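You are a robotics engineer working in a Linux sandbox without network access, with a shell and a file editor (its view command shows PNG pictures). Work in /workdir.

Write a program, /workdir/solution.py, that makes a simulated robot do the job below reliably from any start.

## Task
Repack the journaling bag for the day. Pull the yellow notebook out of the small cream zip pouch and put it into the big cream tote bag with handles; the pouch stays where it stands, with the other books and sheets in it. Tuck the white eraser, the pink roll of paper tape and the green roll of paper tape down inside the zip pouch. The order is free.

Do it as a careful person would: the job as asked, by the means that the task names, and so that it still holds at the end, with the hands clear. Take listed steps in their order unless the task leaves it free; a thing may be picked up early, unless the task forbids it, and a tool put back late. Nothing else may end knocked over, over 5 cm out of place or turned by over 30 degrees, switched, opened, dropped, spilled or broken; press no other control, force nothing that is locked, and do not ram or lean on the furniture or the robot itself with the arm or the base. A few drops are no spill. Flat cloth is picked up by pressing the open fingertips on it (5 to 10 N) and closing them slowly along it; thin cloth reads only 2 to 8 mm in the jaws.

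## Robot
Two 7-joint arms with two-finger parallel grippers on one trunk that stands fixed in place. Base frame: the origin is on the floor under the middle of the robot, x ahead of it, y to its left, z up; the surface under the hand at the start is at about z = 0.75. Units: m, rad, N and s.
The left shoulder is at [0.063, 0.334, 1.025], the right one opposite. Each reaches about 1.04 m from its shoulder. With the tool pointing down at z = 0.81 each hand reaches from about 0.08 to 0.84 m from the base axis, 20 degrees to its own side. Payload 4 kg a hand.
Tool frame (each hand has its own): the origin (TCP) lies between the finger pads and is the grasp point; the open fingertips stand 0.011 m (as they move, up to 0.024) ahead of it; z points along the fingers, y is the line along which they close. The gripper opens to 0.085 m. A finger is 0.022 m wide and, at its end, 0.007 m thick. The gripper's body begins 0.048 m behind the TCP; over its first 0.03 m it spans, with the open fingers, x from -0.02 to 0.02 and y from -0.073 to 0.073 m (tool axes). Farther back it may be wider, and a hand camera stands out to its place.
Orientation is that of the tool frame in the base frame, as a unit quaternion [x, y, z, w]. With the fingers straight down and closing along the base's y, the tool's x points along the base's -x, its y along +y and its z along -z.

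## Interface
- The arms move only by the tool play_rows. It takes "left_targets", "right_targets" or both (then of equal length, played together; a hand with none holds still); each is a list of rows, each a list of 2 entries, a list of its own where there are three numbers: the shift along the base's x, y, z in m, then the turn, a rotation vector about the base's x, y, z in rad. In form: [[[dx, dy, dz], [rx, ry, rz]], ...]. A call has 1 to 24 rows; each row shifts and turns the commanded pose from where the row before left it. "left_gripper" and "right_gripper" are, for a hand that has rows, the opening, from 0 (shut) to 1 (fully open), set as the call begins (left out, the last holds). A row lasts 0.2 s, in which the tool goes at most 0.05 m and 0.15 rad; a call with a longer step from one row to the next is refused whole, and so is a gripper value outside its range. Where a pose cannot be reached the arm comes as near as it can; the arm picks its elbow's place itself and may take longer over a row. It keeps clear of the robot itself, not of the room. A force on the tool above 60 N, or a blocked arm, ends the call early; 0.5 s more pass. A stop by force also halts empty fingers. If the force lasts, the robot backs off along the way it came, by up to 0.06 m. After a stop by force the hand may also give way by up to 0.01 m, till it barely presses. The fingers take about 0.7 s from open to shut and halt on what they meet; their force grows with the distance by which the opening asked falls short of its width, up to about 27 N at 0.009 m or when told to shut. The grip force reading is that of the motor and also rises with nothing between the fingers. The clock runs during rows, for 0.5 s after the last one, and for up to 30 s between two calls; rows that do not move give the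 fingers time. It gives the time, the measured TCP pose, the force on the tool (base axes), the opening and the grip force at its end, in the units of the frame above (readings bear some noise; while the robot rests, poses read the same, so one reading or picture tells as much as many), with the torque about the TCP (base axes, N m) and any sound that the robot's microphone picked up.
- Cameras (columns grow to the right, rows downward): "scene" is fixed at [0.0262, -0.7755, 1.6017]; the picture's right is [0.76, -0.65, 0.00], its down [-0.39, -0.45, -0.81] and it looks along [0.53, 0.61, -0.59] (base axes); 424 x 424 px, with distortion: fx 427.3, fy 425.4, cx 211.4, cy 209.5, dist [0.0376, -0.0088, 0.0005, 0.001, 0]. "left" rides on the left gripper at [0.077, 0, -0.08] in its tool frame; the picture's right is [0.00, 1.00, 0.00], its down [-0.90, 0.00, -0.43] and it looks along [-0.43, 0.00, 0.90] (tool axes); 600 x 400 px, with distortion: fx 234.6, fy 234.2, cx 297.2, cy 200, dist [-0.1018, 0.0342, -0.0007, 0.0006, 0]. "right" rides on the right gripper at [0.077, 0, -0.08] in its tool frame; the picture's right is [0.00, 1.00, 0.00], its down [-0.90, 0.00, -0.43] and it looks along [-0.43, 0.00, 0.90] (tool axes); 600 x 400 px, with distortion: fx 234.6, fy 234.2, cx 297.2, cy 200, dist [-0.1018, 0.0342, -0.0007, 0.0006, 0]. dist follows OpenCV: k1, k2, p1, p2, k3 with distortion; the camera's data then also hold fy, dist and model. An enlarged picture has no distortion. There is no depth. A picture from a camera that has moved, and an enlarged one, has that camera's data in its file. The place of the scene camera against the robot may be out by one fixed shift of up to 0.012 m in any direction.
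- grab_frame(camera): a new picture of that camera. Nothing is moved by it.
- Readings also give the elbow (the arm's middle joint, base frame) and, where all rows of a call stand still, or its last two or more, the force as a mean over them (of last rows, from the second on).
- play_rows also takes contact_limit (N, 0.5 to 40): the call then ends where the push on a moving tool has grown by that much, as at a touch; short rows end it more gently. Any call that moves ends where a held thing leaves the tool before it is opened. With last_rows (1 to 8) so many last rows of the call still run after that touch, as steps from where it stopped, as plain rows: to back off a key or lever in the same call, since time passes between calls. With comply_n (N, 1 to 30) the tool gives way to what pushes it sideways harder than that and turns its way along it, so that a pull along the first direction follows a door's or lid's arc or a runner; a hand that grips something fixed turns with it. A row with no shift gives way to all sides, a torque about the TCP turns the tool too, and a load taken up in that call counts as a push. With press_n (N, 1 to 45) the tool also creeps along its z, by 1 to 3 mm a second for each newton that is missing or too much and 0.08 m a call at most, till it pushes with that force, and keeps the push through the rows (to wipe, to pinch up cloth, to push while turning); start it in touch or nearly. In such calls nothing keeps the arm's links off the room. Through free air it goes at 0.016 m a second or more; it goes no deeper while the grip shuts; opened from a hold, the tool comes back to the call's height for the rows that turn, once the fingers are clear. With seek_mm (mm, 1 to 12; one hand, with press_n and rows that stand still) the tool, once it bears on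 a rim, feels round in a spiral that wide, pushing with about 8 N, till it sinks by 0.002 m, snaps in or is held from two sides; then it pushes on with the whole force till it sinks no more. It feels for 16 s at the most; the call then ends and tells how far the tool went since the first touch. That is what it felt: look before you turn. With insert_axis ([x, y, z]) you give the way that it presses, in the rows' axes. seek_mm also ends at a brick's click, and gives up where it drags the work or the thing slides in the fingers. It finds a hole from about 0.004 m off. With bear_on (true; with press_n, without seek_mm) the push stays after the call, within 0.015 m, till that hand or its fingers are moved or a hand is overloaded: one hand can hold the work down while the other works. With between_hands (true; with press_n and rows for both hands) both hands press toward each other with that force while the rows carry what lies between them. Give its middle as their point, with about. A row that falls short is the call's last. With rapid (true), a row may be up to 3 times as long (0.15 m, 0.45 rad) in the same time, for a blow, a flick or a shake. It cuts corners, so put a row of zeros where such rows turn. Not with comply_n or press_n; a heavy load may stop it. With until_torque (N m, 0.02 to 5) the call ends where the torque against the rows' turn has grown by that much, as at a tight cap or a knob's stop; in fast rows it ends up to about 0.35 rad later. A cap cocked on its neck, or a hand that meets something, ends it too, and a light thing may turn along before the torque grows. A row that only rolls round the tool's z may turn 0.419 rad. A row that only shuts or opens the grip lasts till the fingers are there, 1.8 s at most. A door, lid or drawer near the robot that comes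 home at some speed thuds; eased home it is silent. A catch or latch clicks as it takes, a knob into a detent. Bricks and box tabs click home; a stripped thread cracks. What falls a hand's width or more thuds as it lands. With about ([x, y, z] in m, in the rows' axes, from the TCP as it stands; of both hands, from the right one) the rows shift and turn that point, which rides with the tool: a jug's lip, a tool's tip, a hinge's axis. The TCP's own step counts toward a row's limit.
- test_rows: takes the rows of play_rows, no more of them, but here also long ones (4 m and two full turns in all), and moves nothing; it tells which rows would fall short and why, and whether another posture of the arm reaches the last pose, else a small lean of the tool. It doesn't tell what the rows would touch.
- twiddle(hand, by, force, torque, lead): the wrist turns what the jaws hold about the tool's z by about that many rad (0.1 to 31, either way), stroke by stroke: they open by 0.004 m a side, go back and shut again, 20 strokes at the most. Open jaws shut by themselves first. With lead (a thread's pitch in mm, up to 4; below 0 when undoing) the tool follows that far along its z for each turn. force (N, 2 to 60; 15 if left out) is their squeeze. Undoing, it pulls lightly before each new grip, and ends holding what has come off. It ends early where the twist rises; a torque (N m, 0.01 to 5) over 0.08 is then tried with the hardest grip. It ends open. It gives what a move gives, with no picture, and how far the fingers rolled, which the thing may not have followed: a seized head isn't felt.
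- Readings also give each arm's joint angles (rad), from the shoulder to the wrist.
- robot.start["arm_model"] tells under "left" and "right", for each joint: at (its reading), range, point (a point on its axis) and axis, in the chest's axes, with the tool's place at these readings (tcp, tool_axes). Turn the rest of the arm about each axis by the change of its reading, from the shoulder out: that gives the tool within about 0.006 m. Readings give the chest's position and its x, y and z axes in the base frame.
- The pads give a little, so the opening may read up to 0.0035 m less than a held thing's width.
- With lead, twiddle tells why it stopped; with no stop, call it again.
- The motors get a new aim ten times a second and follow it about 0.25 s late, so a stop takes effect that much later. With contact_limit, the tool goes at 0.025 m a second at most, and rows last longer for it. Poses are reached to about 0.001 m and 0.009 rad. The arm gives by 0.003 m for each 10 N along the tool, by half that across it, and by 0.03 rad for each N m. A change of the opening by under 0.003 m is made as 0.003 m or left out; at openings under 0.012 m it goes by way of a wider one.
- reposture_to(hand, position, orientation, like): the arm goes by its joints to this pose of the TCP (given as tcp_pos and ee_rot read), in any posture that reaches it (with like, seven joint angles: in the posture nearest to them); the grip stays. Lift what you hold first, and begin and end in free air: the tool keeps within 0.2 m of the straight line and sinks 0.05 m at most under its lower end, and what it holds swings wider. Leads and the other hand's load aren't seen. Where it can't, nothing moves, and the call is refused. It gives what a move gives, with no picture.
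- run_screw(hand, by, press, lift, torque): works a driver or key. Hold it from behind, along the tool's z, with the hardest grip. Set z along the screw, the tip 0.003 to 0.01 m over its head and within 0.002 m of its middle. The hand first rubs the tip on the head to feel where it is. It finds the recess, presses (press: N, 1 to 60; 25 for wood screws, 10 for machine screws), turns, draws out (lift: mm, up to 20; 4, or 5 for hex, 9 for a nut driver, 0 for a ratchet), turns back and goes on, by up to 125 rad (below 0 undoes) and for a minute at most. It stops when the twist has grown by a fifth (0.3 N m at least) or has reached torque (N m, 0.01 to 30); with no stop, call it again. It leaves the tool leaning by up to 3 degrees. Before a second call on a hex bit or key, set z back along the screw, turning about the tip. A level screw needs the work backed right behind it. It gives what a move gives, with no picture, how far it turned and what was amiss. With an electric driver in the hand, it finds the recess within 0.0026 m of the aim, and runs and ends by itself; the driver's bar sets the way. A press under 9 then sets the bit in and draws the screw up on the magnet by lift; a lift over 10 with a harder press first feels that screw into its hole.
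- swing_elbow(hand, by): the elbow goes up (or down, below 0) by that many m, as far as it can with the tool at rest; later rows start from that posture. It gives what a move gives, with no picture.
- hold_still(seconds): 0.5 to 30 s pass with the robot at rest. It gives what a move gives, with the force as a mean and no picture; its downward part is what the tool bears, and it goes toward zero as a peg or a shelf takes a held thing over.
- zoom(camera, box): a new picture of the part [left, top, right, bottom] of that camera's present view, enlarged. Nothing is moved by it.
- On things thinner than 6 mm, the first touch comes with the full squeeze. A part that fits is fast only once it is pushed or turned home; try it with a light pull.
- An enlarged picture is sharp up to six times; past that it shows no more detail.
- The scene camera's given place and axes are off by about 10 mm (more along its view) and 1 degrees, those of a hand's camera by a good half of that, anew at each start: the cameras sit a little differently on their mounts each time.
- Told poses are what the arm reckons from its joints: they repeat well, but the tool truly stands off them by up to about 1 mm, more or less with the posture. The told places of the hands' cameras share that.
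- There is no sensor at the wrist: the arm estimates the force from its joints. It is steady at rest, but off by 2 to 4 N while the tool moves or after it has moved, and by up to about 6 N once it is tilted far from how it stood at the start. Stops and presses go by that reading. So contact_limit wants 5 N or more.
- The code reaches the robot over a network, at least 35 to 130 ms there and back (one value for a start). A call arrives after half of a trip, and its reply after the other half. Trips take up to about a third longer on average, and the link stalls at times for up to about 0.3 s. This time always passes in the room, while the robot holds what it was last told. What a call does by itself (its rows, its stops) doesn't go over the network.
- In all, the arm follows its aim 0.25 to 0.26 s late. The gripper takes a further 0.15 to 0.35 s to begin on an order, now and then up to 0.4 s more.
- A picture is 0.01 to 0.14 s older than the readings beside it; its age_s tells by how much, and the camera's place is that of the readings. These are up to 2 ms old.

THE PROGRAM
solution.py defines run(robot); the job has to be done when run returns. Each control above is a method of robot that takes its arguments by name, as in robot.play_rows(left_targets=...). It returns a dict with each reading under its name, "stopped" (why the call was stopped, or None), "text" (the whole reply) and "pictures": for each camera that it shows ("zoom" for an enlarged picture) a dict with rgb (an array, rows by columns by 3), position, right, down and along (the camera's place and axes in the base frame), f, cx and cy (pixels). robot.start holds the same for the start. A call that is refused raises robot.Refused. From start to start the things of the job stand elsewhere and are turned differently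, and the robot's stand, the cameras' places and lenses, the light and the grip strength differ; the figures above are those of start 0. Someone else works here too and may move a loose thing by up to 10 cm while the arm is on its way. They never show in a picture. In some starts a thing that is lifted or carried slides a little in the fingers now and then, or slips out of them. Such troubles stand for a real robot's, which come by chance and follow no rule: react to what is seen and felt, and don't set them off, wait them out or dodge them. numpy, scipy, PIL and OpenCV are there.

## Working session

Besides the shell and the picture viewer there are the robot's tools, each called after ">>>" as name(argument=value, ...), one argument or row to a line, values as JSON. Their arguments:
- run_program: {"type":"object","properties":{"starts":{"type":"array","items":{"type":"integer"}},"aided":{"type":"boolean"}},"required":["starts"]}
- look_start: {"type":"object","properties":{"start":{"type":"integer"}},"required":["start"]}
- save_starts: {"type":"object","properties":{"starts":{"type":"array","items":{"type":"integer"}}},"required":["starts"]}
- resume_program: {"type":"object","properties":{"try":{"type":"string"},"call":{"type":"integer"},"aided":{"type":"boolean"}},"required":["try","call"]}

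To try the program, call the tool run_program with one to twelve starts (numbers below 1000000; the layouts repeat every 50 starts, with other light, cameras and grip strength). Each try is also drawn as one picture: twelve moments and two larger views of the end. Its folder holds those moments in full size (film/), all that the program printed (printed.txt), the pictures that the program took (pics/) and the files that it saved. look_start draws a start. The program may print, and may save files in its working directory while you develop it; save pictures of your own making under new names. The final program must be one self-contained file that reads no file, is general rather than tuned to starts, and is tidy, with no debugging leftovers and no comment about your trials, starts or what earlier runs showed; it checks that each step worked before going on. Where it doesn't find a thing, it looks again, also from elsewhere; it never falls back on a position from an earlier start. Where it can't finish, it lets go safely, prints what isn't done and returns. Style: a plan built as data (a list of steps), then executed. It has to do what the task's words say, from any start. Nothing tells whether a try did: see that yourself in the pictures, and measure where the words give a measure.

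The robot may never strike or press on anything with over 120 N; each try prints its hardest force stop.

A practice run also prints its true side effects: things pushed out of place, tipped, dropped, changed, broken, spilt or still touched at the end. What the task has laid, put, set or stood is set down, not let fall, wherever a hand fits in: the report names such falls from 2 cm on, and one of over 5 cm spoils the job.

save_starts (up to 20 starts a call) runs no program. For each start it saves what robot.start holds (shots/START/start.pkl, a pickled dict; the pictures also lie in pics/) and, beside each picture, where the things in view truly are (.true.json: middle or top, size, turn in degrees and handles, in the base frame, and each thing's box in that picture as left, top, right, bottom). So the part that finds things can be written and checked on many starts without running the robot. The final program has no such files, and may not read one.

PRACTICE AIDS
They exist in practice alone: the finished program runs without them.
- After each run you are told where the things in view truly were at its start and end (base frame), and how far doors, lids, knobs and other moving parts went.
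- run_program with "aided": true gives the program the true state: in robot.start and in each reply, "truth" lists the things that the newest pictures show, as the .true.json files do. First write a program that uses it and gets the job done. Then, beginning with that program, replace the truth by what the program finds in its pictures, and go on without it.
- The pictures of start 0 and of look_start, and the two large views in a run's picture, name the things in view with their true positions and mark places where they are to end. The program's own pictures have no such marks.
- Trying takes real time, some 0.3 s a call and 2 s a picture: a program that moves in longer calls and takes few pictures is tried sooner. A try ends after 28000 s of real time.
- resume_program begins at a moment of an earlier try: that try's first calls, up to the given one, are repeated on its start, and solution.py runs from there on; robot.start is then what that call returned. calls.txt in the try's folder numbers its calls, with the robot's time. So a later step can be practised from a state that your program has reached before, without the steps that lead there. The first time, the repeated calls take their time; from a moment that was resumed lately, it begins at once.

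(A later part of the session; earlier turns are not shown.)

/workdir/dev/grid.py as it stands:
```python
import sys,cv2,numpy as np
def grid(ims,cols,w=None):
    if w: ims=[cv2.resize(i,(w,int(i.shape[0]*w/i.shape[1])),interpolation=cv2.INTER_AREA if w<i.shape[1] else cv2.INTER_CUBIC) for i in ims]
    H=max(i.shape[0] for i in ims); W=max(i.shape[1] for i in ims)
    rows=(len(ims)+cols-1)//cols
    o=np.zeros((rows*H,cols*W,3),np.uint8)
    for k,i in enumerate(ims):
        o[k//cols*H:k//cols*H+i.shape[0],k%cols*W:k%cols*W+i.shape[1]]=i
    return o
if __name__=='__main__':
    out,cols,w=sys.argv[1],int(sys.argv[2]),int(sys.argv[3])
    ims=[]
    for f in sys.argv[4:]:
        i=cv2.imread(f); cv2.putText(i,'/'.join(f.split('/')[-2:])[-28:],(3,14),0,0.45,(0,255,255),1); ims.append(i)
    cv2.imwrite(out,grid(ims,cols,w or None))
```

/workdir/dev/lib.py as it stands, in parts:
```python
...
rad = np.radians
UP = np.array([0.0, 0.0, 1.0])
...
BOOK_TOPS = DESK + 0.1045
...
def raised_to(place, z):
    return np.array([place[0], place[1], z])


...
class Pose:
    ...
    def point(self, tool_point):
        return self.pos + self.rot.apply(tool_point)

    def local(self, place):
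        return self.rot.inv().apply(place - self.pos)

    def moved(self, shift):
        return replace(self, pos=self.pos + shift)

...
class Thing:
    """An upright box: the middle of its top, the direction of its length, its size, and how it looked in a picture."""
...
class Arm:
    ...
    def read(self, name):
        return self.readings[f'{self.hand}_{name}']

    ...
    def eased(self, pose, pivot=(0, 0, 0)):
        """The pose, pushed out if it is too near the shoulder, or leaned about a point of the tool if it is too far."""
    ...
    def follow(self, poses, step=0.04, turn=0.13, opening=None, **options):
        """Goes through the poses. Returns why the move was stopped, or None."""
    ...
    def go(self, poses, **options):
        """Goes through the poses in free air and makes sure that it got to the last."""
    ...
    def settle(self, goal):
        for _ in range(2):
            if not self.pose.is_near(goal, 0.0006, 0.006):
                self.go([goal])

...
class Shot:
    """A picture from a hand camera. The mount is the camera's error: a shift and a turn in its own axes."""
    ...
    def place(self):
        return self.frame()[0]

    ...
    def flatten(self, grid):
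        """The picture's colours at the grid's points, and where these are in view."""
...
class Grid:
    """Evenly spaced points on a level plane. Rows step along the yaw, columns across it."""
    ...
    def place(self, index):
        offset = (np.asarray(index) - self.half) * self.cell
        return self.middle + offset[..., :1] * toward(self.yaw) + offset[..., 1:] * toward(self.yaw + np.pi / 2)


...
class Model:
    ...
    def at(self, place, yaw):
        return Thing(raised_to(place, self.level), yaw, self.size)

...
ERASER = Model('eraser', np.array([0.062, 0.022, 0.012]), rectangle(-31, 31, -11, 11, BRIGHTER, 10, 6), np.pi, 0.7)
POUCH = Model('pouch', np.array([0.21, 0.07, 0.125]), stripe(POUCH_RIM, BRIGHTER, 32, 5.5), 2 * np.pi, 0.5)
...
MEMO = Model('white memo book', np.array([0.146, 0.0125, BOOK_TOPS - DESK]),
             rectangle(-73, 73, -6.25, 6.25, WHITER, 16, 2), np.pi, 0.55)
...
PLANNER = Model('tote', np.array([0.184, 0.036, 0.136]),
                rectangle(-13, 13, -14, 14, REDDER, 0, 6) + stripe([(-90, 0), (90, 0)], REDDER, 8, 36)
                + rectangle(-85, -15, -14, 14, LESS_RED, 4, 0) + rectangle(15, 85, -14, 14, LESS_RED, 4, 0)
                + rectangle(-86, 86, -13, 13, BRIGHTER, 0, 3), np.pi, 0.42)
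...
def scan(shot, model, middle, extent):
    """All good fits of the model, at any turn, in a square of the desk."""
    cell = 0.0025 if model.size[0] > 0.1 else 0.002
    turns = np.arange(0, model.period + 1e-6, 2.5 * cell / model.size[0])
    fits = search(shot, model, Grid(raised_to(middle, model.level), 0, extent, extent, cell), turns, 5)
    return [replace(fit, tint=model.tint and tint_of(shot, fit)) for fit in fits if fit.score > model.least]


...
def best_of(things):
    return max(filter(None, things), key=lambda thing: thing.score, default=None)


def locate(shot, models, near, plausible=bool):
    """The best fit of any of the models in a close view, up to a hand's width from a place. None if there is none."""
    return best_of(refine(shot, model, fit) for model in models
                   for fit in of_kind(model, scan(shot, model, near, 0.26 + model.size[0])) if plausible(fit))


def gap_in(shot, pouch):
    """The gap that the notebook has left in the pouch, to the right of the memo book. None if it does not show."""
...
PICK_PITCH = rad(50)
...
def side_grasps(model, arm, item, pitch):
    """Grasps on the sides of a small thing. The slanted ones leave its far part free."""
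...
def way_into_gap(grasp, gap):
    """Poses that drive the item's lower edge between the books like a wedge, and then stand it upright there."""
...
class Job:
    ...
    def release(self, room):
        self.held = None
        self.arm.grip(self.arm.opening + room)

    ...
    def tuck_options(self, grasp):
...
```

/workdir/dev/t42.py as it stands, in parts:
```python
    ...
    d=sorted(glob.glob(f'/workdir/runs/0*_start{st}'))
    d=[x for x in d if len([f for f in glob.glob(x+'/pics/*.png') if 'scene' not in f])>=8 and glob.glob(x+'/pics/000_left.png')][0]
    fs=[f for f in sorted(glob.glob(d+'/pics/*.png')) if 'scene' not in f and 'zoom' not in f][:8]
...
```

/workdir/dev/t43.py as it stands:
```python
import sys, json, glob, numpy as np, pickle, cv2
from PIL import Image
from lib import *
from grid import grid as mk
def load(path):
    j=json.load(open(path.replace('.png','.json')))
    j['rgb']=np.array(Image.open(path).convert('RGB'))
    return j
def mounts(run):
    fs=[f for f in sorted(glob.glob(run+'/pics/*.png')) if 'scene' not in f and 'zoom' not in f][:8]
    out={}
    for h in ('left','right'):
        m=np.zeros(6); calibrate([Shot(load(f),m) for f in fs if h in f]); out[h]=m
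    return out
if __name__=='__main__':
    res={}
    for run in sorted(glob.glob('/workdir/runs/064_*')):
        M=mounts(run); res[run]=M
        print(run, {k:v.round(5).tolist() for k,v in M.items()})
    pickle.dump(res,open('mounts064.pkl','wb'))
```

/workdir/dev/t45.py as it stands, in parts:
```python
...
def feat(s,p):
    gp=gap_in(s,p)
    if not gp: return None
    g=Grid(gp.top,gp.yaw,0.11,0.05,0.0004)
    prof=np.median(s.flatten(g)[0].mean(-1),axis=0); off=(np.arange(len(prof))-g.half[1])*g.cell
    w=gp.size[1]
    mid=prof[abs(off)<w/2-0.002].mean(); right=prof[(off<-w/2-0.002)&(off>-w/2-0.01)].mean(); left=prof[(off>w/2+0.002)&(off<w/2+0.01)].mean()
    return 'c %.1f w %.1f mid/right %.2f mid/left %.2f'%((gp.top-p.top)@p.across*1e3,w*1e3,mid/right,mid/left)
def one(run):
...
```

View /workdir/runs/074_start451/film.png

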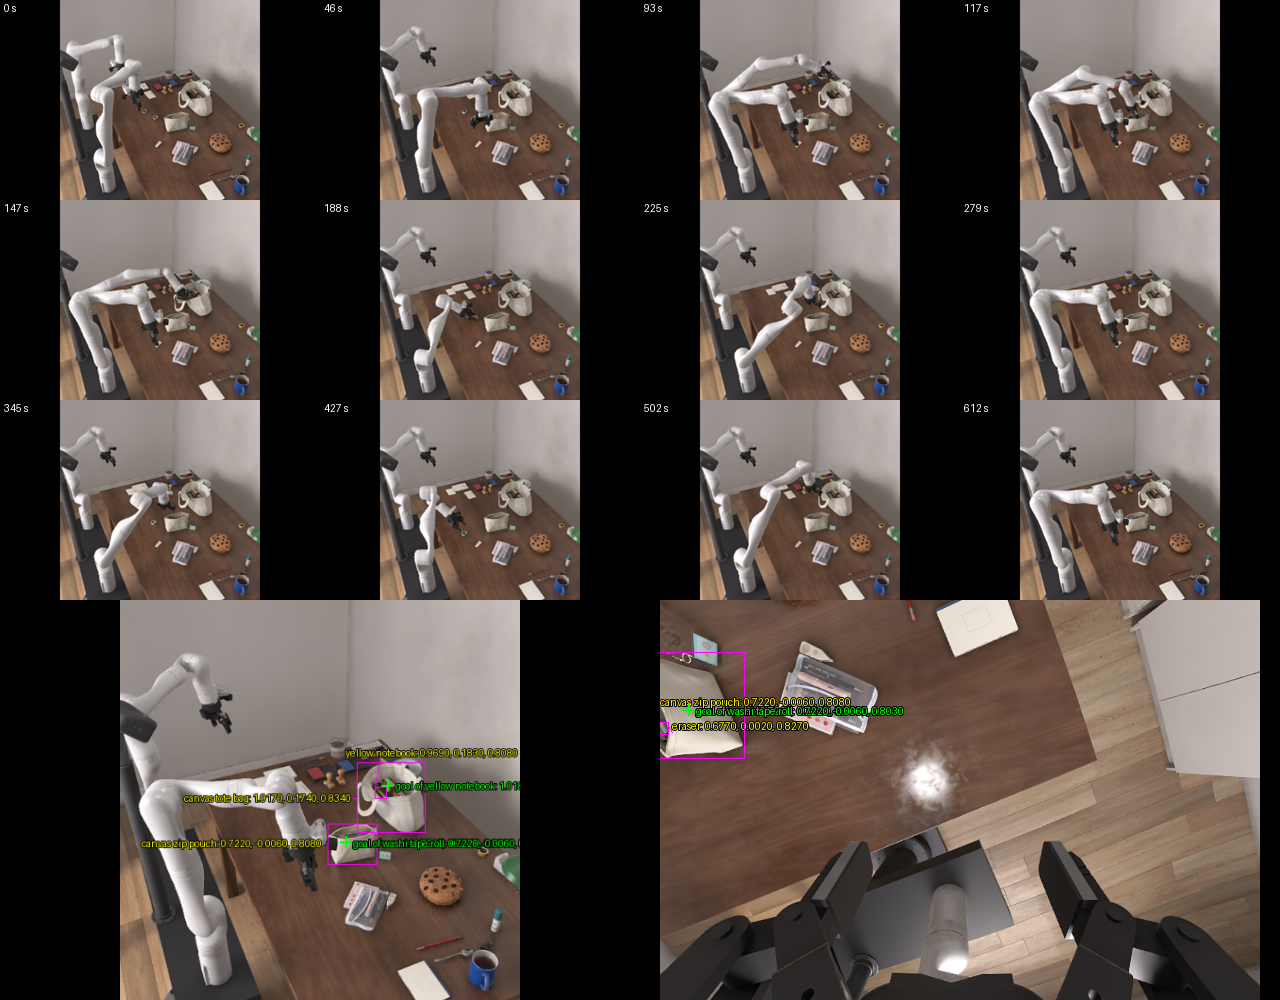

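```bash
cd /workdir/dev; cat > t46.py <<'E'
from t43 import *
import sys
ims=[]
for run in sorted(glob.glob('/workdir/runs/%s_*'%sys.argv[1])):
    fs=[f for f in sorted(glob.glob(run+'/pics/*.png')) if 'scene' not in f and 'zoom' not in f]
    if 'pics/000_left' not in fs[0]: continue
    sh=[Shot(load(f),np.zeros(6)) for f in fs[:8]]
    pouch=best_of([fit for s in sh[1:8:2] for fit in scan(s,POUCH,s.place+[0.1,0,0],1.2)])
    for f in fs[::-1]:
        s=Shot(load(f),np.zeros(6))
        if np.linalg.norm((s.place-pouch.top)[:2])<0.1 and s.place[2]>1.08:
            p=locate(s,[POUCH],pouch.top) or pouch
            g=Grid(raised_to(p.top,BOOK_TOPS),p.yaw,0.22,0.1,0.0004)
            im=s.flatten(g)[0][::-1,::-1,::-1]
            im=np.clip((im/255)**0.55*255,0,255).astype(np.uint8).copy()
            cv2.putText(im,run[-3:]+' '+f.split('/')[-1][:3],(3,14),0,0.5,(0,255,255),1)
            ims.append(im); break
cv2.imwrite('/workdir/v/b.png',mk(ims,6))
E
python t46.py 074
```

```text
(no output)
```

View /workdir/v/b.png

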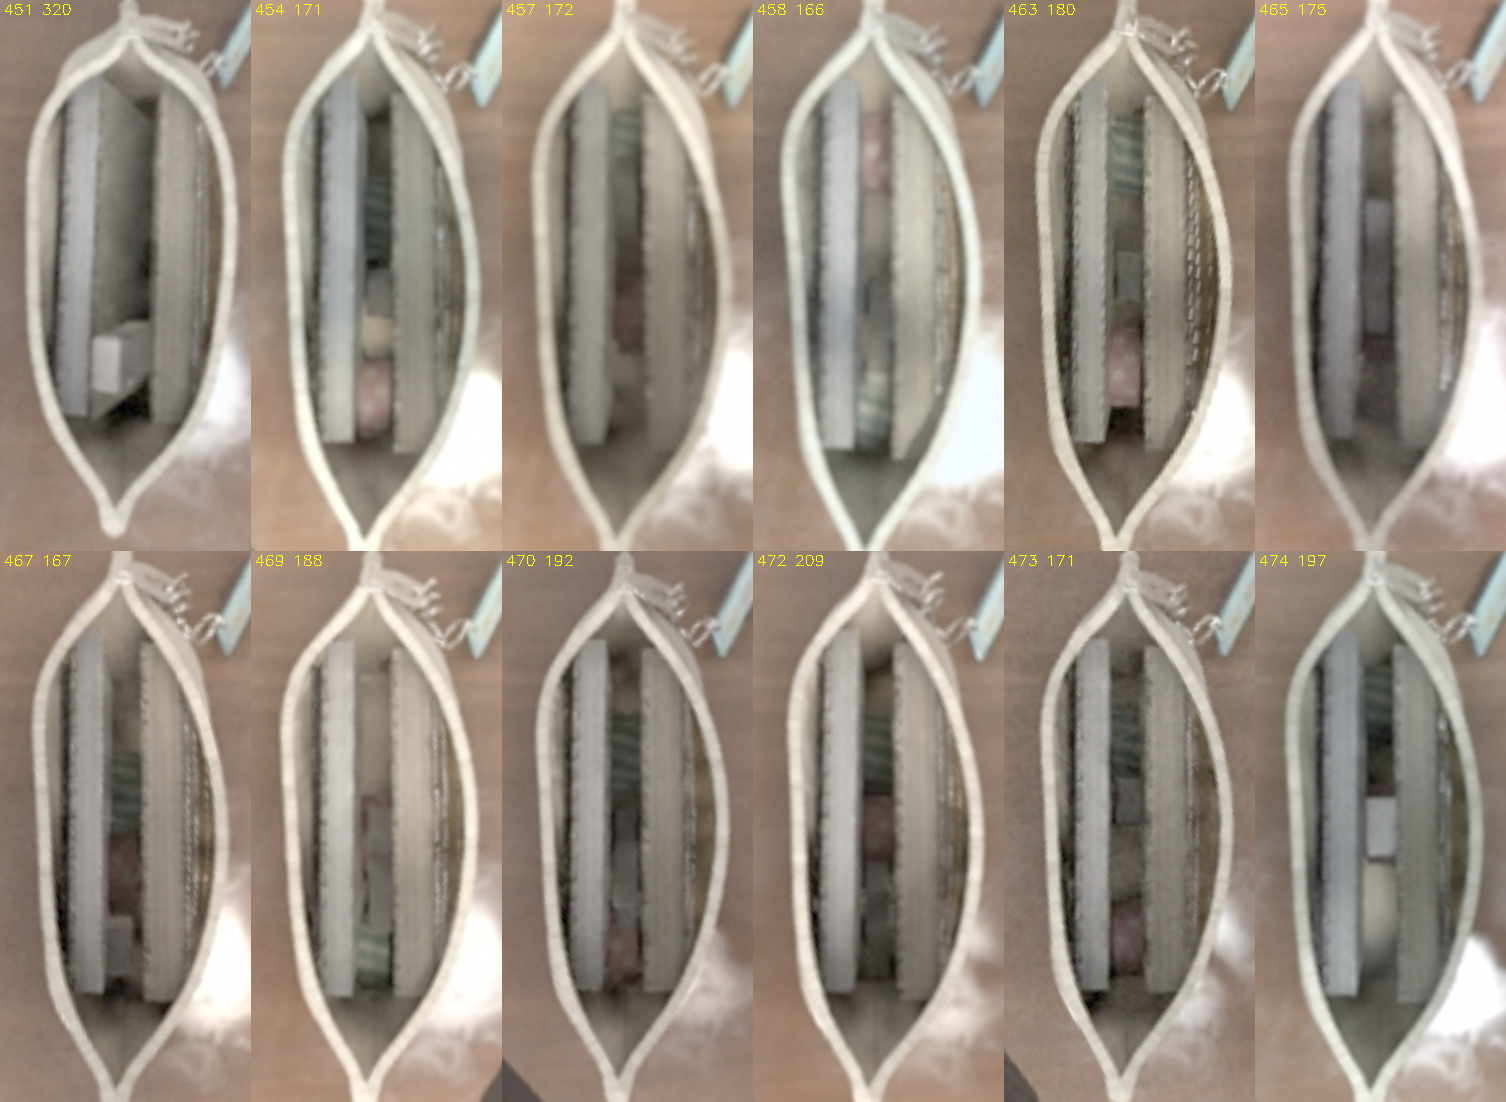

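```bash
cd /workdir/dev; cat > t47.py <<'E'
from t43 import *
import sys
ims=[]
run=sys.argv[1]
fs=[f for f in sorted(glob.glob(run+'/pics/*.png')) if 'scene' not in f and 'zoom' not in f]
M=mounts(run)
S=lambda f:Shot(load(f),M['left' if 'left' in f else 'right'])
pouch=best_of([fit for s in map(S,fs[1:8:2]) for fit in scan(s,POUCH,s.place+[0.1,0,0],1.2)])
for f in fs[8:]:
    s=S(f)
    if np.linalg.norm((s.place-pouch.top)[:2])<0.12 and s.place[2]>1.0:
        g=Grid(raised_to(pouch.top,BOOK_TOPS),pouch.yaw,0.22,0.1,0.0005)
        im=s.flatten(g)[0][::-1,::-1,::-1]
        im=np.clip((im/255)**0.55*255,0,255).astype(np.uint8).copy()
        cv2.putText(im,f.split('/')[-1][:5],(3,14),0,0.5,(0,255,255),1)
        gp=gap_in(s,pouch)
        if gp:
            c=(gp.top-pouch.top)@pouch.across
            for o in (c-gp.size[1]/2,c+gp.size[1]/2):
                x=int(g.half[1]-o/g.cell); cv2.line(im,(x,200),(x,240),(0,0,255),1)
            cv2.putText(im,'%.1f w %.1f'%(c*1e3,gp.size[1]*1e3),(3,30),0,0.5,(0,255,255),1)
        ims.append(im)
cv2.imwrite('/workdir/v/b.png',mk(ims,8))
E
python t47.py ../runs/074_start451; ls ../runs/074_start451/pics/*.png | sed 's/.*\///' | tr '\n' ' '; grep -n "grab_frame\|test_rows\|repost" ../runs/074_start451/calls.txt | cut -d: -f2 | tr '\n' ';'
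```

```text
000_left.png 000_right.png 000_scene.png 004_left.png 008_left.png 011_left.png 017_right.png 021_right.png 024_right.png 031_left.png 035_left.png 039_left.png 042_left.png 076_left.png 080_left.png 083_left.png 090_right.png 098_right.png 117_right.png 121_right.png 129_right.png 149_right.png 162_right.png 166_right.png 179_right.png 183_right.png 191_right.png 212_right.png 224_right.png 236_right.png 240_right.png 247_right.png 263_right.png 270_left.png 282_left.png 286_left.png 298_left.png 304_left.png 320_left.png 1 13.9 s reposture_to;3 15.2 s grab_frame;6 19.9 s grab_frame;9 22.8 s grab_frame;11 45.7 s reposture_to;13 47.0 s grab_frame;16 51.6 s grab_frame;19 54.5 s grab_frame;24 94.8 s grab_frame;27 100.0 s grab_frame;30 104.5 s grab_frame;33 108.7 s grab_frame;60 161.6 s grab_frame;63 166.7 s grab_frame;66 171.0 s grab_frame;68 177.5 s reposture_to;69 177.7 s test_rows;72 184.8 s grab_frame;79 197.8 s grab_frame;95 226.4 s grab_frame;96 228.6 s test_rows;99 233.9 s grab_frame;106 247.3 s grab_frame;118 276.4 s reposture_to;120 279.5 s test_rows;123 288.4 s grab_frame;130 308.0 s reposture_to;134 315.9 s grab_frame;135 317.1 s test_rows;138 322.5 s grab_frame;145 338.8 s reposture_to;149 346.5 s grab_frame;150 347.6 s test_rows;153 352.4 s grab_frame;160 365.9 s grab_frame;174 397.1 s reposture_to;176 399.8 s test_rows;179 406.6 s grab_frame;187 422.4 s test_rows;190 428.4 s grab_frame;197 445.3 s reposture_to;201 452.3 s grab_frame;202 453.5 s test_rows;205 459.2 s grab_frame;212 472.5 s grab_frame;227 499.7 s grab_frame;229 506.1 s reposture_to;230 506.3 s test_rows;233 515.2 s grab_frame;240 532.0 s reposture_to;244 539.8 s grab_frame;245 540.5 s test_rows;248 544.2 s grab_frame;256 558.4 s test_rows;259 566.3 s grab_frame;265 578.0 s grab_frame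;280 605.1 s grab_frame;282 611.5 s reposture_to;
```

View /workdir/v/b.png

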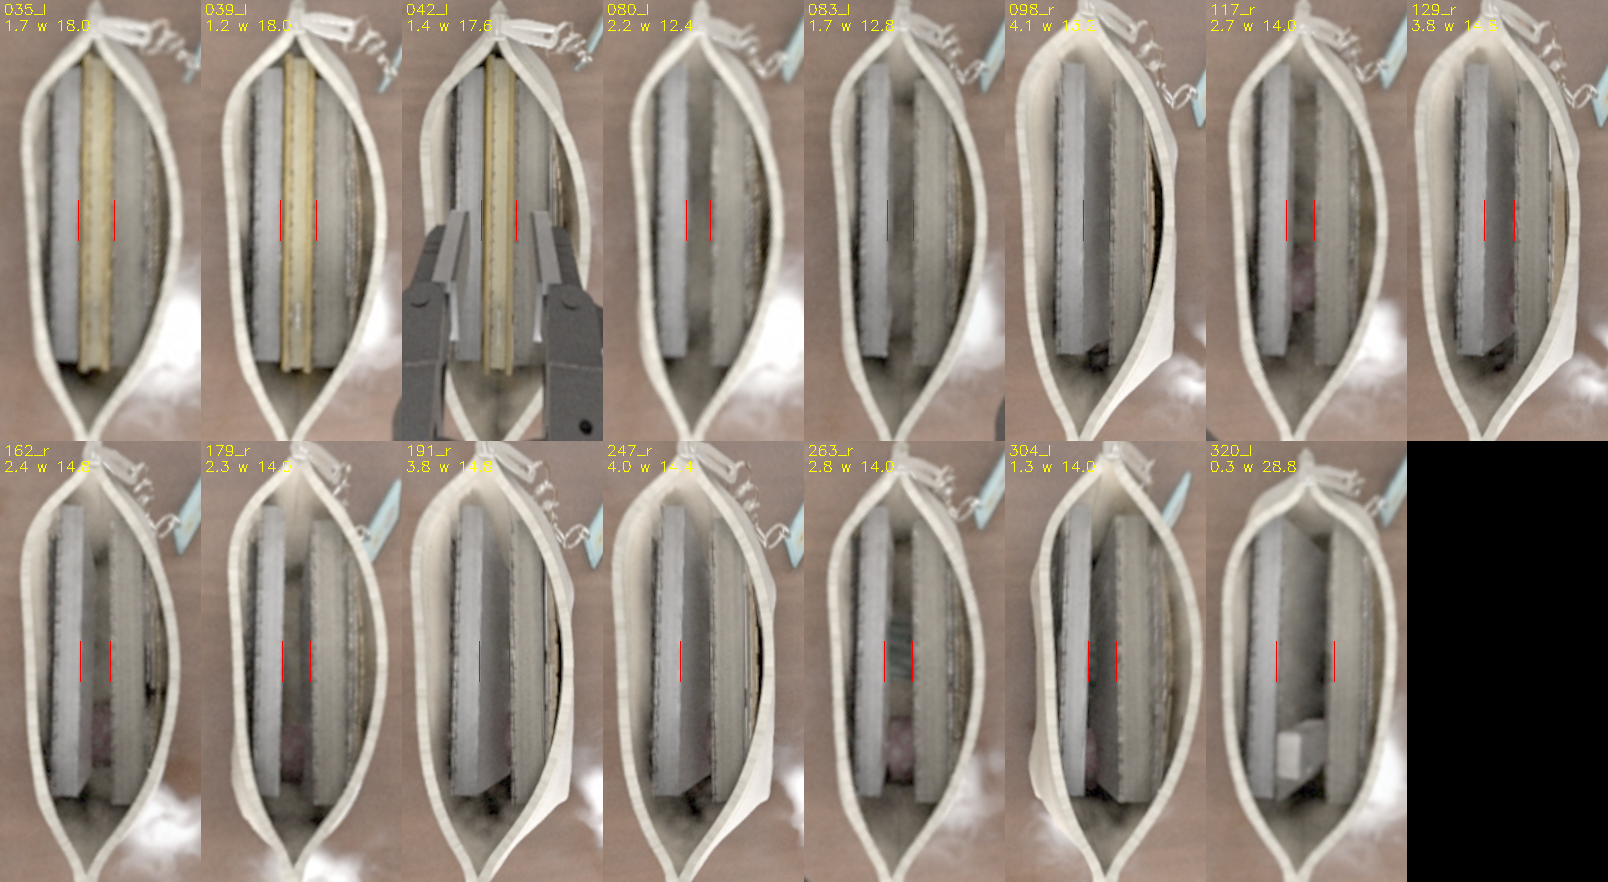

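```bash
cd /workdir/dev; R=../runs/074_start451/pics; python grid.py ../v/a.png 2 900 $R/286_left.png $R/298_left.png $R/304_left.png $R/320_left.png; sed -n 228,285p ../runs/074_start451/calls.txt | tr '\n' ';'; cat $R/304_left.json | head -c 900; ls ../runs/074_start451/film
```

```text
228 502.3 s play_rows;229 506.1 s reposture_to;230 506.3 s test_rows;231 513.9 s play_rows;232 515.1 s hold_still;233 515.2 s grab_frame;234 517.1 s play_rows;235 518.8 s play_rows;236 520.8 s play_rows;237 523.4 s play_rows;238 525.0 s play_rows;239 526.1 s play_rows;240 532.0 s reposture_to;241 534.2 s play_rows;242 538.5 s play_rows;243 539.7 s hold_still;244 539.8 s grab_frame;245 540.5 s test_rows;246 543.0 s play_rows;247 544.1 s hold_still;248 544.2 s grab_frame;249 546.1 s play_rows;250 547.5 s play_rows;251 549.4 s play_rows;252 552.8 s play_rows;253 554.9 s play_rows;254 556.9 s play_rows;255 558.1 s play_rows;256 558.4 s test_rows;257 565.0 s play_rows;258 566.2 s hold_still;259 566.3 s grab_frame;260 568.2 s play_rows;261 569.6 s play_rows;262 571.7 s play_rows;263 576.7 s play_rows;264 577.9 s hold_still;265 578.0 s grab_frame;266 579.8 s play_rows;267 580.7 s play_rows;268 581.5 s play_rows;269 583.1 s play_rows;270 586.2 s play_rows;271 588.0 s play_rows;272 589.5 s play_rows;273 590.5 s play_rows;274 592.4 s play_rows;275 595.0 s play_rows;276 596.5 s play_rows;277 598.9 s play_rows;278 603.8 s play_rows;279 605.0 s hold_still;280 605.1 s grab_frame;281 607.6 s play_rows;282 611.5 s reposture_to;{"position": [0.6938, 0.0277, 1.0411], "right": [0.9672, -0.1564, 0.1998], "down": [-0.2363, -0.8419, 0.4851], "along": [0.0924, -0.5164, -0.8513], "f": 234.6, "cx": 297.2, "cy": 200.0, "fy": 234.2, "dist": [-0.1018, 0.0342, -0.0007, 0.0006, 0], "model": "radial", "age_s": 0.035}00_0s.png
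01_46s.png
02_93s.png
03_117s.png
04_147s.png
05_188s.png
06_225s.png
07_279s.png
08_345s.png
09_427s.png
10_502s.png
11_612s.png
```

View /workdir/v/a.png

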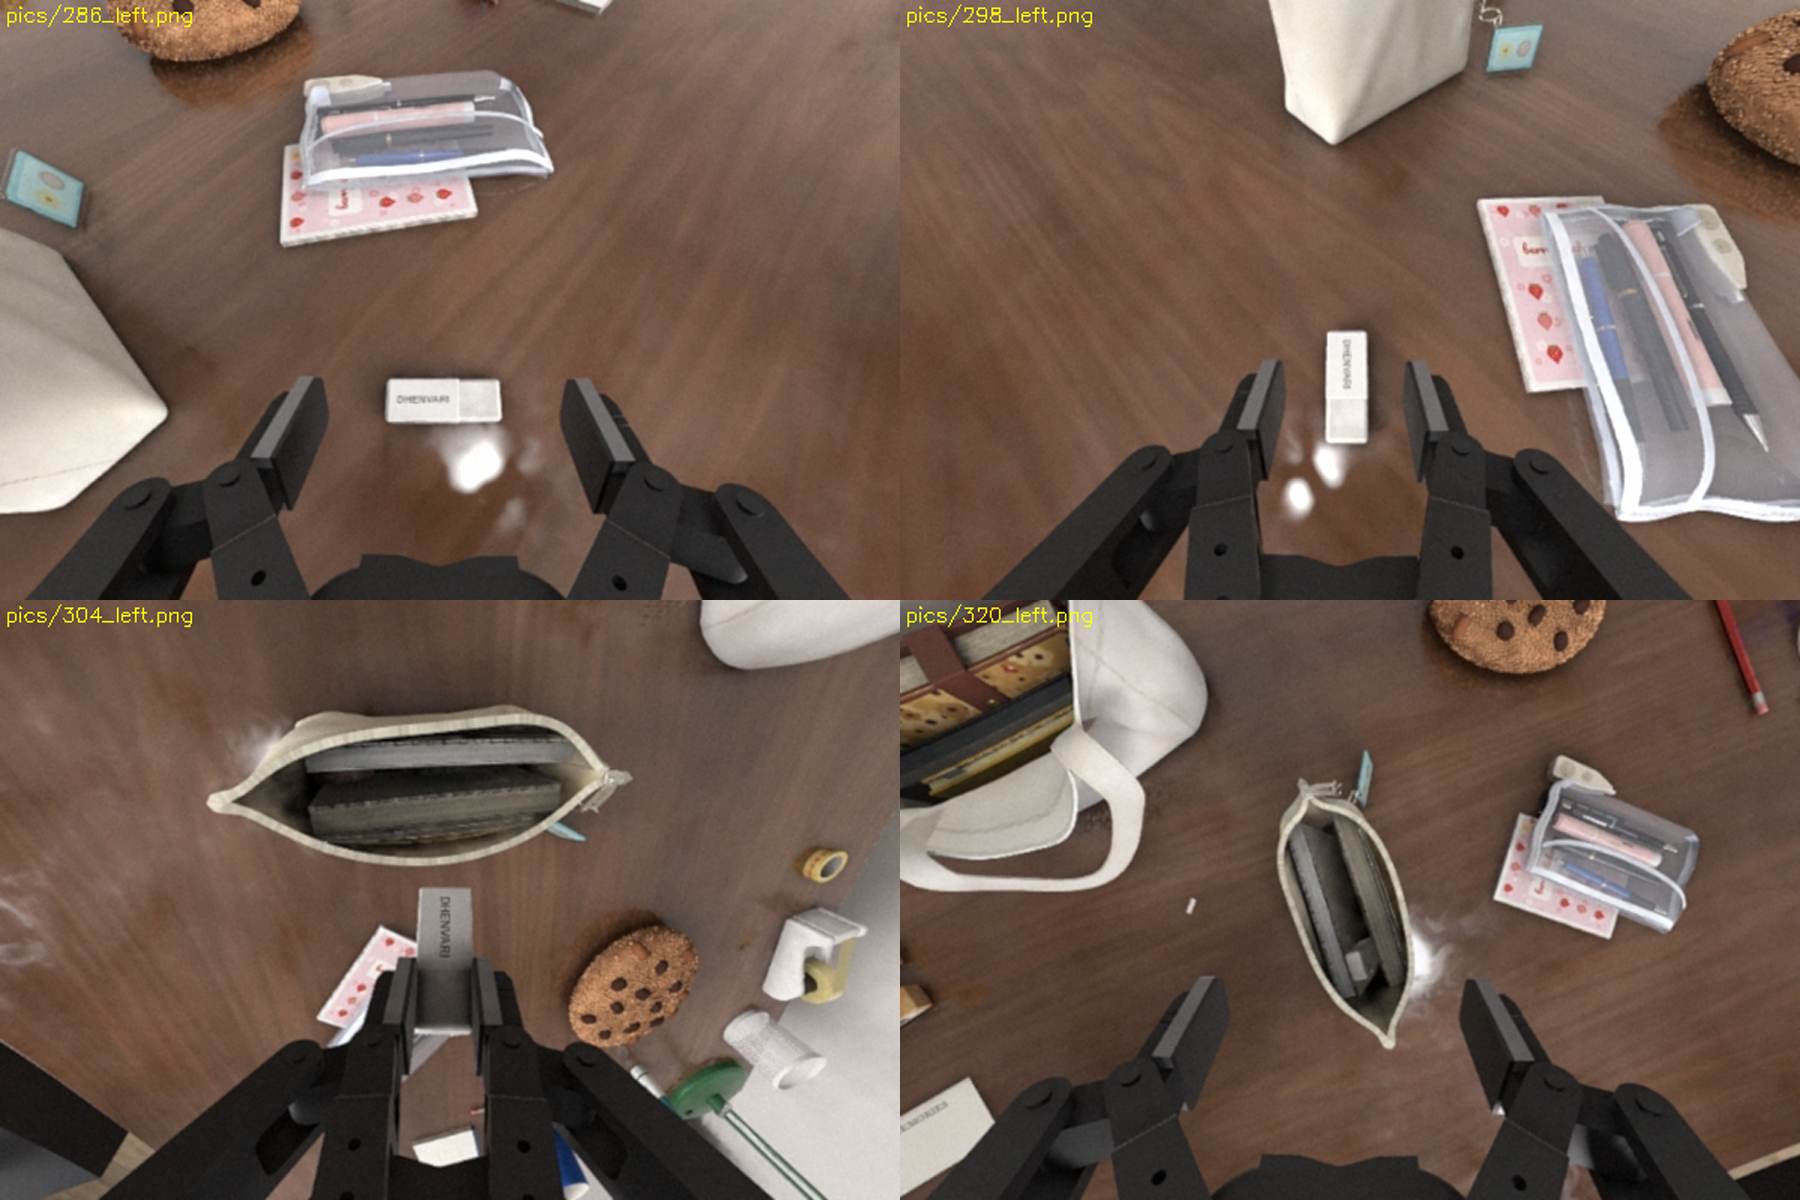

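```bash
cd /workdir/dev; cat > t48.py <<'E'
from t43 import *
run='/workdir/runs/074_start451'
M=mounts(run); print(M['left'].round(5).tolist())
s=Shot(load(run+'/pics/298_left.png'),M['left'])
it=locate(s,[ERASER],s.place+[0.05,0,0]); print(it)
s=Shot(load(run+'/pics/263_right.png'),M['right'])
p=locate(s,[POUCH],np.array([0.72,0,0.875])); print(p)
s=Shot(load(run+'/pics/247_right.png'),M['right']); print(gap_in(s,p))
s=Shot(load(run+'/pics/304_left.png'),M['left']); print(gap_in(s,p))
print(json.load(open(run+'/pics/298_left.json')))
E
python t48.py
```

```text
[0.0026, -0.00266, -0.00923, 0.01213, -0.00847, -0.00463]
Thing(top=array([ 0.49306979, -0.1667307 ,  0.762     ]), yaw=np.float64(0.7258064516129032), size=array([0.062, 0.022, 0.012]), score=np.float32(0.9598695), tint=None)
Thing(top=array([ 0.72168575, -0.00440146,  0.875     ]), yaw=np.float64(6.156904761904762), size=array([0.21 , 0.07 , 0.125]), score=np.float32(0.81330717), tint=None)
Thing(top=array([ 0.72206024, -0.00189125,  0.8545    ]), yaw=np.float64(6.135088146254833), size=array([0.146 , 0.0144, 0.1045]), score=0.0, tint=None)
Thing(top=array([ 0.72163267, -0.00475722,  0.8545    ]), yaw=np.float64(6.135088146254833), size=array([0.146 , 0.0144, 0.1045]), score=0.0, tint=None)
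{'position': [0.463, -0.1913, 0.9455], 'right': [0.655, -0.7558, -0.0027], 'down': [-0.6887, -0.5953, -0.4139], 'along': [0.3111, 0.2729, -0.9103], 'f': 234.6, 'cx': 297.2, 'cy': 200.0, 'fy': 234.2, 'dist': [-0.1018, 0.0342, -0.0007, 0.0006, 0], 'model': 'radial', 'age_s': 0.051}
```

```bash
cd /workdir/dev; cat > y4.py <<'E'


def run(robot):
    job = Job(robot)
    job.arm = arm = job.arms[0]
    arm.mount[:] = [0.0026, -0.00266, -0.00923, 0.01213, -0.00847, -0.00463]
    arm.asked = 0.01
    job.places[POUCH] = POUCH.at([0.7217, -0.0044], 6.1569)
    job.places[PLANNER] = PLANNER.at([1.05, 0.174], rad(90))
    job.places[MEMO] = Thing(np.array([0.72163267, -0.00475722, 0.8545]), 6.135088, np.array([0.146, 0.0144, 0.1045]))
    item = ERASER.at([0.49306979, -0.1667307], 0.7258)
    grasp = next(side_grasps(ERASER, arm, item, PICK_PITCH))
    options = sorted(job.tuck_options(grasp), key=lambda g: g.cost)
    print([(g.side, round(g.shift * 1e3), g.tilt, round(g.cost, 2)) for g in options[:6]])
    grasp = [g for g in options if g.side == 1][0]
    job.held = grasp
    gap = job.gap(grasp.shift)
    def st(tag, zoom=True):
        r = robot.zoom(camera='left', box=[200, 120, 400, 320])
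        rel = lambda p: np.round([(p - gap.top) @ gap.along * 1e3, (p - gap.top) @ gap.across * 1e3, (p[2] - BOOK_TOPS) * 1e3], 1)
        out = f'{tag:8s} lead {rel(arm.pose.point(grasp.lead))} pitch {np.degrees(arm.pose.pitch):.1f} w {arm.opening} F {arm.read("wrist_force")}'
        for t in r.get('truth') or []:
            if t['name'] == 'eraser':
                out += f"\n     eraser local off {((arm.pose.local(np.array(t['centre'])) - grasp.pose.local(item.top - UP * 0.006)) * 1e3).round(1)} tilt {t.get('tilt')} z {t.get('foot_top_z')} {rel(np.array(t['centre']))}"
            if t['name'] in ('grey notebook', 'white memo book', 'grey notebook cover'):
                out += f"\n     {t['name']} {rel(np.array(t['centre']))} " + str({k: v for k, v in t.items() if k not in ('box', 'name', 'size', 'centre')})
        print(out)
    st('look')
    over, wedged, *upright = way_into_gap(grasp, gap)
    arm.go([arm.eased(over.moved(UP * 0.03), grasp.lead), over], step=0.02, turn=0.1)
    arm.settle(over); st('over')
    arm.follow([over.moved(-UP * 0.005)], step=0.003, contact_limit=7); st('touch')
    arm.follow([wedged], step=0.003, contact_limit=7); st('wedged')
    for k, pose in enumerate(upright):
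        print(arm.follow([pose], step=0.003, turn=0.06, contact_limit=7)); st(f'up{k}')
    job.release(0.008); st('released')
    arm.follow([arm.pose.moved(UP * 0.05)], step=0.015); st('risen')
E
cat lib.py y4.py > ../solution.py
```

```text
(no output)
```

>>> resume_program(
  try="074_start451",
  call=265,
  aided=true,
)

```text
start 451: the program ran to its end; ended at 593 s after 18 calls; force stops 0; side effects: grey notebook cover was changed; picture: runs/075_start451/film.png
truly, at the start (base frame, m): yellow notebook middle [0.727, -0.006, 0.808], turned 82.0 degrees; canvas tote bag middle [1.018, 0.174, 0.834]; eraser middle [0.506, -0.125, 0.756], turned -146.0 degrees; canvas zip pouch middle [0.721, -0.005, 0.808]; washi tape roll middle [0.61, 0.179, 0.757], turned -88.0 degrees; washi tape roll middle [0.555, 0.297, 0.757], turned -151.0 degrees
truly, at the end (base frame, m): yellow notebook middle [0.969, 0.183, 0.808], turned -180.0 degrees; canvas tote bag middle [1.017, 0.174, 0.834]; eraser middle [0.678, 0.0, 0.842], turned 83.0 degrees; canvas zip pouch middle [0.722, -0.006, 0.808]; washi tape roll middle [0.67, 0.004, 0.772], turned -170.0 degrees; washi tape roll middle [0.732, -0.002, 0.772], turned 169.0 degrees; sticker sheet middle [0.712, -0.033, 0.807], its own corners [[0.655, -0.025, 0.751], [0.77, -0.039, 0.751], [0.77, -0.04, 0.862], [0.655, -0.026, 0.862]], 9% lying open; white memo book cover middle [0.732, 0.018, 0.803], turned to 0.0 degrees (shut 0.0, open 180.0); white memo book middle [0.731, 0.012, 0.803], turned 80.0 degrees; grey notebook cover middle [0.723, -0.007, 0.802], turned to 10.7 degrees (shut 0.0, open 180.0); sticker sheet middle [0.713, -0.032, 0.805], its own corners [[0.652, -0.024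, 0.751], [0.773, -0.039, 0.751], [0.773, -0.039, 0.859], [0.652, -0.024, 0.859]], 9% lying open; kraft card middle [0.716, -0.036, 0.807], its own corners [[0.672, -0.028, 0.751], [0.761, -0.039, 0.751], [0.76, -0.044, 0.863], [0.671, -0.033, 0.863]], 19% lying open; black sticker album cover middle [0.73, 0.023, 0.8], turned to 0.0 degrees (shut 0.0, open 180.0); black sticker album middle [0.729, 0.021, 0.799], turned 80.0 degrees; grey notebook middle [0.721, -0.025, 0.802], turned 89.0 degrees; pouch zip slider middle [0.811, -0.016, 0.873], turned 173.0 degrees
truly, parts that move: zip pull turns from 0 (shut) to 25 (open) degrees: -5.7 at the start, -5.7 to 25 on the way, 25 at the end; white memo book cover turns from 0 (shut) to 180 (open) degrees: -0 at the start, -0 to -0 on the way, 0 at the end; yellow notebook cover turns from 0 (shut) to 180 (open) degrees: 0 at the start, -0.1 to 0 on the way, -0 at the end; pink sticker book cover turns from 0 (shut) to 180 (open) degrees: -0 at the start, -0 to -0 on the way, -0 at the end; lobster clasp turns from 0 (shut) to 110 (open) degrees: -1.8 at the start, -16.4 to -1.8 on the way, -11.2 at the end; flowered planner strap turns from 0 (shut) to 90 (open) degrees: -0 at the start, -0 to -0 on the way, -0 at the end; flowered planner cover turns from 0 (shut) to 180 (open) degrees: 0 at the start, 0 to 0 on the way, 0 at the end; black journal cover turns from 0 (shut) to 180 (open) degrees: 1 at the start, 1 to 20.5 on the way, 5.1 at the end
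, 'axis': [-0.99, 0.11, 0.0], 'pivot': [0.722, -0.016, 0.752], 'now': 9.2, 'shut_open': [0.0, 180.0]}
     grey notebook [ 46.2 -19.1 -52.5] {'yaw': 87.0, 'tilt': 90, 'foot_top_z': [0.751, 0.854]}
     white memo book [ 50.9  17.  -51.5] {'yaw': 84.0, 'tilt': 90, 'foot_top_z': [0.751, 0.855]}
None
up1      lead [  0.6  -5.2 -10.6] pitch -26.6 w 0.0219 F [-1.1, 0.5, 0.3]
     eraser local off [-1.4 -0.4  2.3] tilt 83 z [0.842, 0.905] [ 0.2 -8.8 19.5]
     grey notebook cover [ 45.8  -3.  -52.5] {'handles': [[0.724, -0.001, 0.851]], 'moves': 'turns', 'axis': [-0.99, 0.11, 0.0], 'pivot': [0.722, -0.016, 0.752], 'now': 8.3, 'shut_open': [0.0, 180.0]}
     white memo book [ 50.9  17.  -51.5] {'yaw': -100.0, 'tilt': 90, 'foot_top_z': [0.751, 0.855]}
     grey notebook [ 46.2 -19.1 -52.5] {'yaw': 85.0, 'tilt': 90, 'foot_top_z': [0.751, 0.854]}
None
up2      lead [  0.6  -4.3 -22.1] pitch -36.4 w 0.0219 F [-2.3, 0.3, 0.9]
     eraser local off [-2.4  0.1  2.7] tilt 92 z [0.832, 0.894] [ 0.4 -3.7  8.5]
     white memo book [ 50.9  17.  -51.5] {'yaw': 82.0, 'tilt': 90, 'foot_top_z': [0.751, 0.855]}
     grey notebook cover [ 45.7  -2.  -52.5] {'handles': [[0.724, 0.001, 0.85]], 'moves': 'turns', 'axis': [-0.99, 0.12, 0.0], 'pivot': [0.722, -0.016, 0.752], 'now': 8.3, 'shut_open': [0.0, 180.0]}
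     grey notebook [ 46.1 -18.1 -51.5] {'yaw': 84.0, 'tilt': 92, 'foot_top_z': [0.751, 0.854]}
released lead [  0.4  -4.4 -22.3] pitch -36.3 w 0.0296 F [-1.2, 0.5, 0.7]
     eraser local off [11.7 -0.2 18.1] tilt 101 z [0.811, 0.874] [  0.1  -1.7 -12.5]
     white memo book [ 50.8  18.  -51.5] {'yaw': 80.0, 'tilt': 91, 'foot_top_z': [0.751, 0.855]}
     grey notebook cover [ 45.7  -2.  -52.5] {'handles': [[0.725, 0.002, 0.85]], 'moves': 'turns', 'axis': [-0.99, 0.12, 0.0], 'pivot': [0.722, -0.016, 0.752], 'now': 10.7, 'shut_open': [0.0, 180.0]}
     grey notebook [ 46.4 -20.1 -52.5] {'yaw': 90.0, 'tilt': 90, 'foot_top_z': [0.751, 0.854]}
risen    lead [ 0.4 -4.  27.7] pitch -36.3 w 0.0296 F [-1.1, 1.5, -1.9]
     eraser local off [41.  -0.5 58.6] tilt 101 z [0.811, 0.874] [  0.1  -1.7 -12.5]
     white memo book [ 50.8  18.  -51.5] {'yaw': 80.0, 'tilt': 91, 'foot_top_z': [0.751, 0.855]}
     grey notebook cover [ 45.7  -2.  -52.5] {'handles': [[0.725, 0.002, 0.85]], 'moves': 'turns', 'axis': [-0.99, 0.12, 0.0], 'pivot': [0.722, -0.016, 0.752], 'now': 10.7, 'shut_open': [0.0, 180.0]}
     grey notebook [ 46.4 -20.1 -52.5] {'yaw': 89.0, 'tilt': 90, 'foot_top_z': [0.751, 0.854]}
```

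```bash
cd /workdir; cp dev/lib.py solution.py; head -24 runs/075_start451/printed.txt | cut -c1-230; cd dev; python grid.py ../v/a.png 4 450 ../runs/075_start451/pics/*zoom*.png
```

```text
[(1, -44, 30, np.float64(1.82))]
look     lead [ 38.1 -39.2  53. ] pitch -4.1 w 0.0219 F [-0.7, 1.3, -0.3]
     eraser local off [-2.  -0.4  2.7] tilt 61 z [0.902, 0.965] [ 32.3 -54.6  78.5]
     grey notebook [ 46.8 -16.  -52.5] {'yaw': 84.0, 'tilt': 91, 'foot_top_z': [0.751, 0.854]}
     grey notebook cover [ 46.4  -7.  -51.5] {'handles': [[0.723, -0.012, 0.852]], 'moves': 'turns', 'axis': [-0.99, 0.11, 0.0], 'pivot': [0.723, -0.013, 0.752], 'now': 0.0, 'shut_open': [0.0, 180.0]}
     white memo book [ 50.2  14.8 -51.5] {'yaw': -98.0, 'tilt': 90, 'foot_top_z': [0.751, 0.855]}
over     lead [-0.3 -2.8  4.4] pitch -9.8 w 0.0219 F [-1.3, 0.7, -1.4]
     eraser local off [-2.5 -0.5  2.2] tilt 66 z [0.856, 0.917] [ -0.8 -16.   32.5]
     grey notebook cover [ 46.4  -7.  -51.5] {'handles': [[0.723, -0.012, 0.852]], 'moves': 'turns', 'axis': [-0.99, 0.11, 0.0], 'pivot': [0.723, -0.013, 0.752], 'now': 0.0, 'shut_open': [0.0, 180.0]}
     grey notebook [ 46.8 -16.  -52.5] {'yaw': 84.0, 'tilt': 91, 'foot_top_z': [0.751, 0.854]}
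     white memo book [ 50.2  14.8 -51.5] {'yaw': -98.0, 'tilt': 90, 'foot_top_z': [0.751, 0.855]}
touch    lead [-0.2 -3.   2.2] pitch -9.8 w 0.0219 F [-1.8, -0.6, -0.9]
     eraser local off [-2.   0.4  3. ] tilt 66 z [0.854, 0.915] [  0.2 -15.9  29.5]
     grey notebook cover [ 46.4  -7.  -51.5] {'handles': [[0.723, -0.011, 0.852]], 'moves': 'turns', 'axis': [-0.99, 0.11, 0.0], 'pivot': [0.723, -0.013, 0.752], 'now': 0.1, 'shut_open': [0.0, 180.0]}
     grey notebook [ 46.6 -15.  -52.5] {'yaw': 84.0, 'tilt': 91, 'foot_top_z': [0.751, 0.854]}
     white memo book [ 50.2  14.8 -51.5] {'yaw': -100.0, 'tilt': 90, 'foot_top_z': [0.751, 0.855]}
wedged   lead [ 0.7 -3.3 -9. ] pitch -9.8 w 0.0219 F [-0.9, -1.2, 1.1]
     eraser local off [-1.8 -0.4  2.7] tilt 66 z [0.843, 0.904] [  0.2 -15.9  18.5]
     grey notebook cover [ 45.8  -3.  -51.5] {'handles': [[0.724, 0.0, 0.851]], 'moves': 'turns', 'axis': [-0.99, 0.12, 0.0], 'pivot': [0.723, -0.015, 0.752], 'now': 9.6, 'shut_open': [0.0, 180.0]}
     grey notebook [ 47.2 -19.  -52.5] {'yaw': -98.0, 'tilt': 89, 'foot_top_z': [0.751, 0.854]}
     white memo book [ 50.9  17.  -51.5] {'yaw': 86.0, 'tilt': 90, 'foot_top_z': [0.751, 0.855]}
None
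up0      lead [ -0.7  -2.9 -10.4] pitch -18.3 w 0.0219 F [-1.6, 0.9, -0.4]
     eraser local off [-2.3  0.2  3. ] tilt 74 z [0.842, 0.905] [ -0.4 -11.9  18.5]
```

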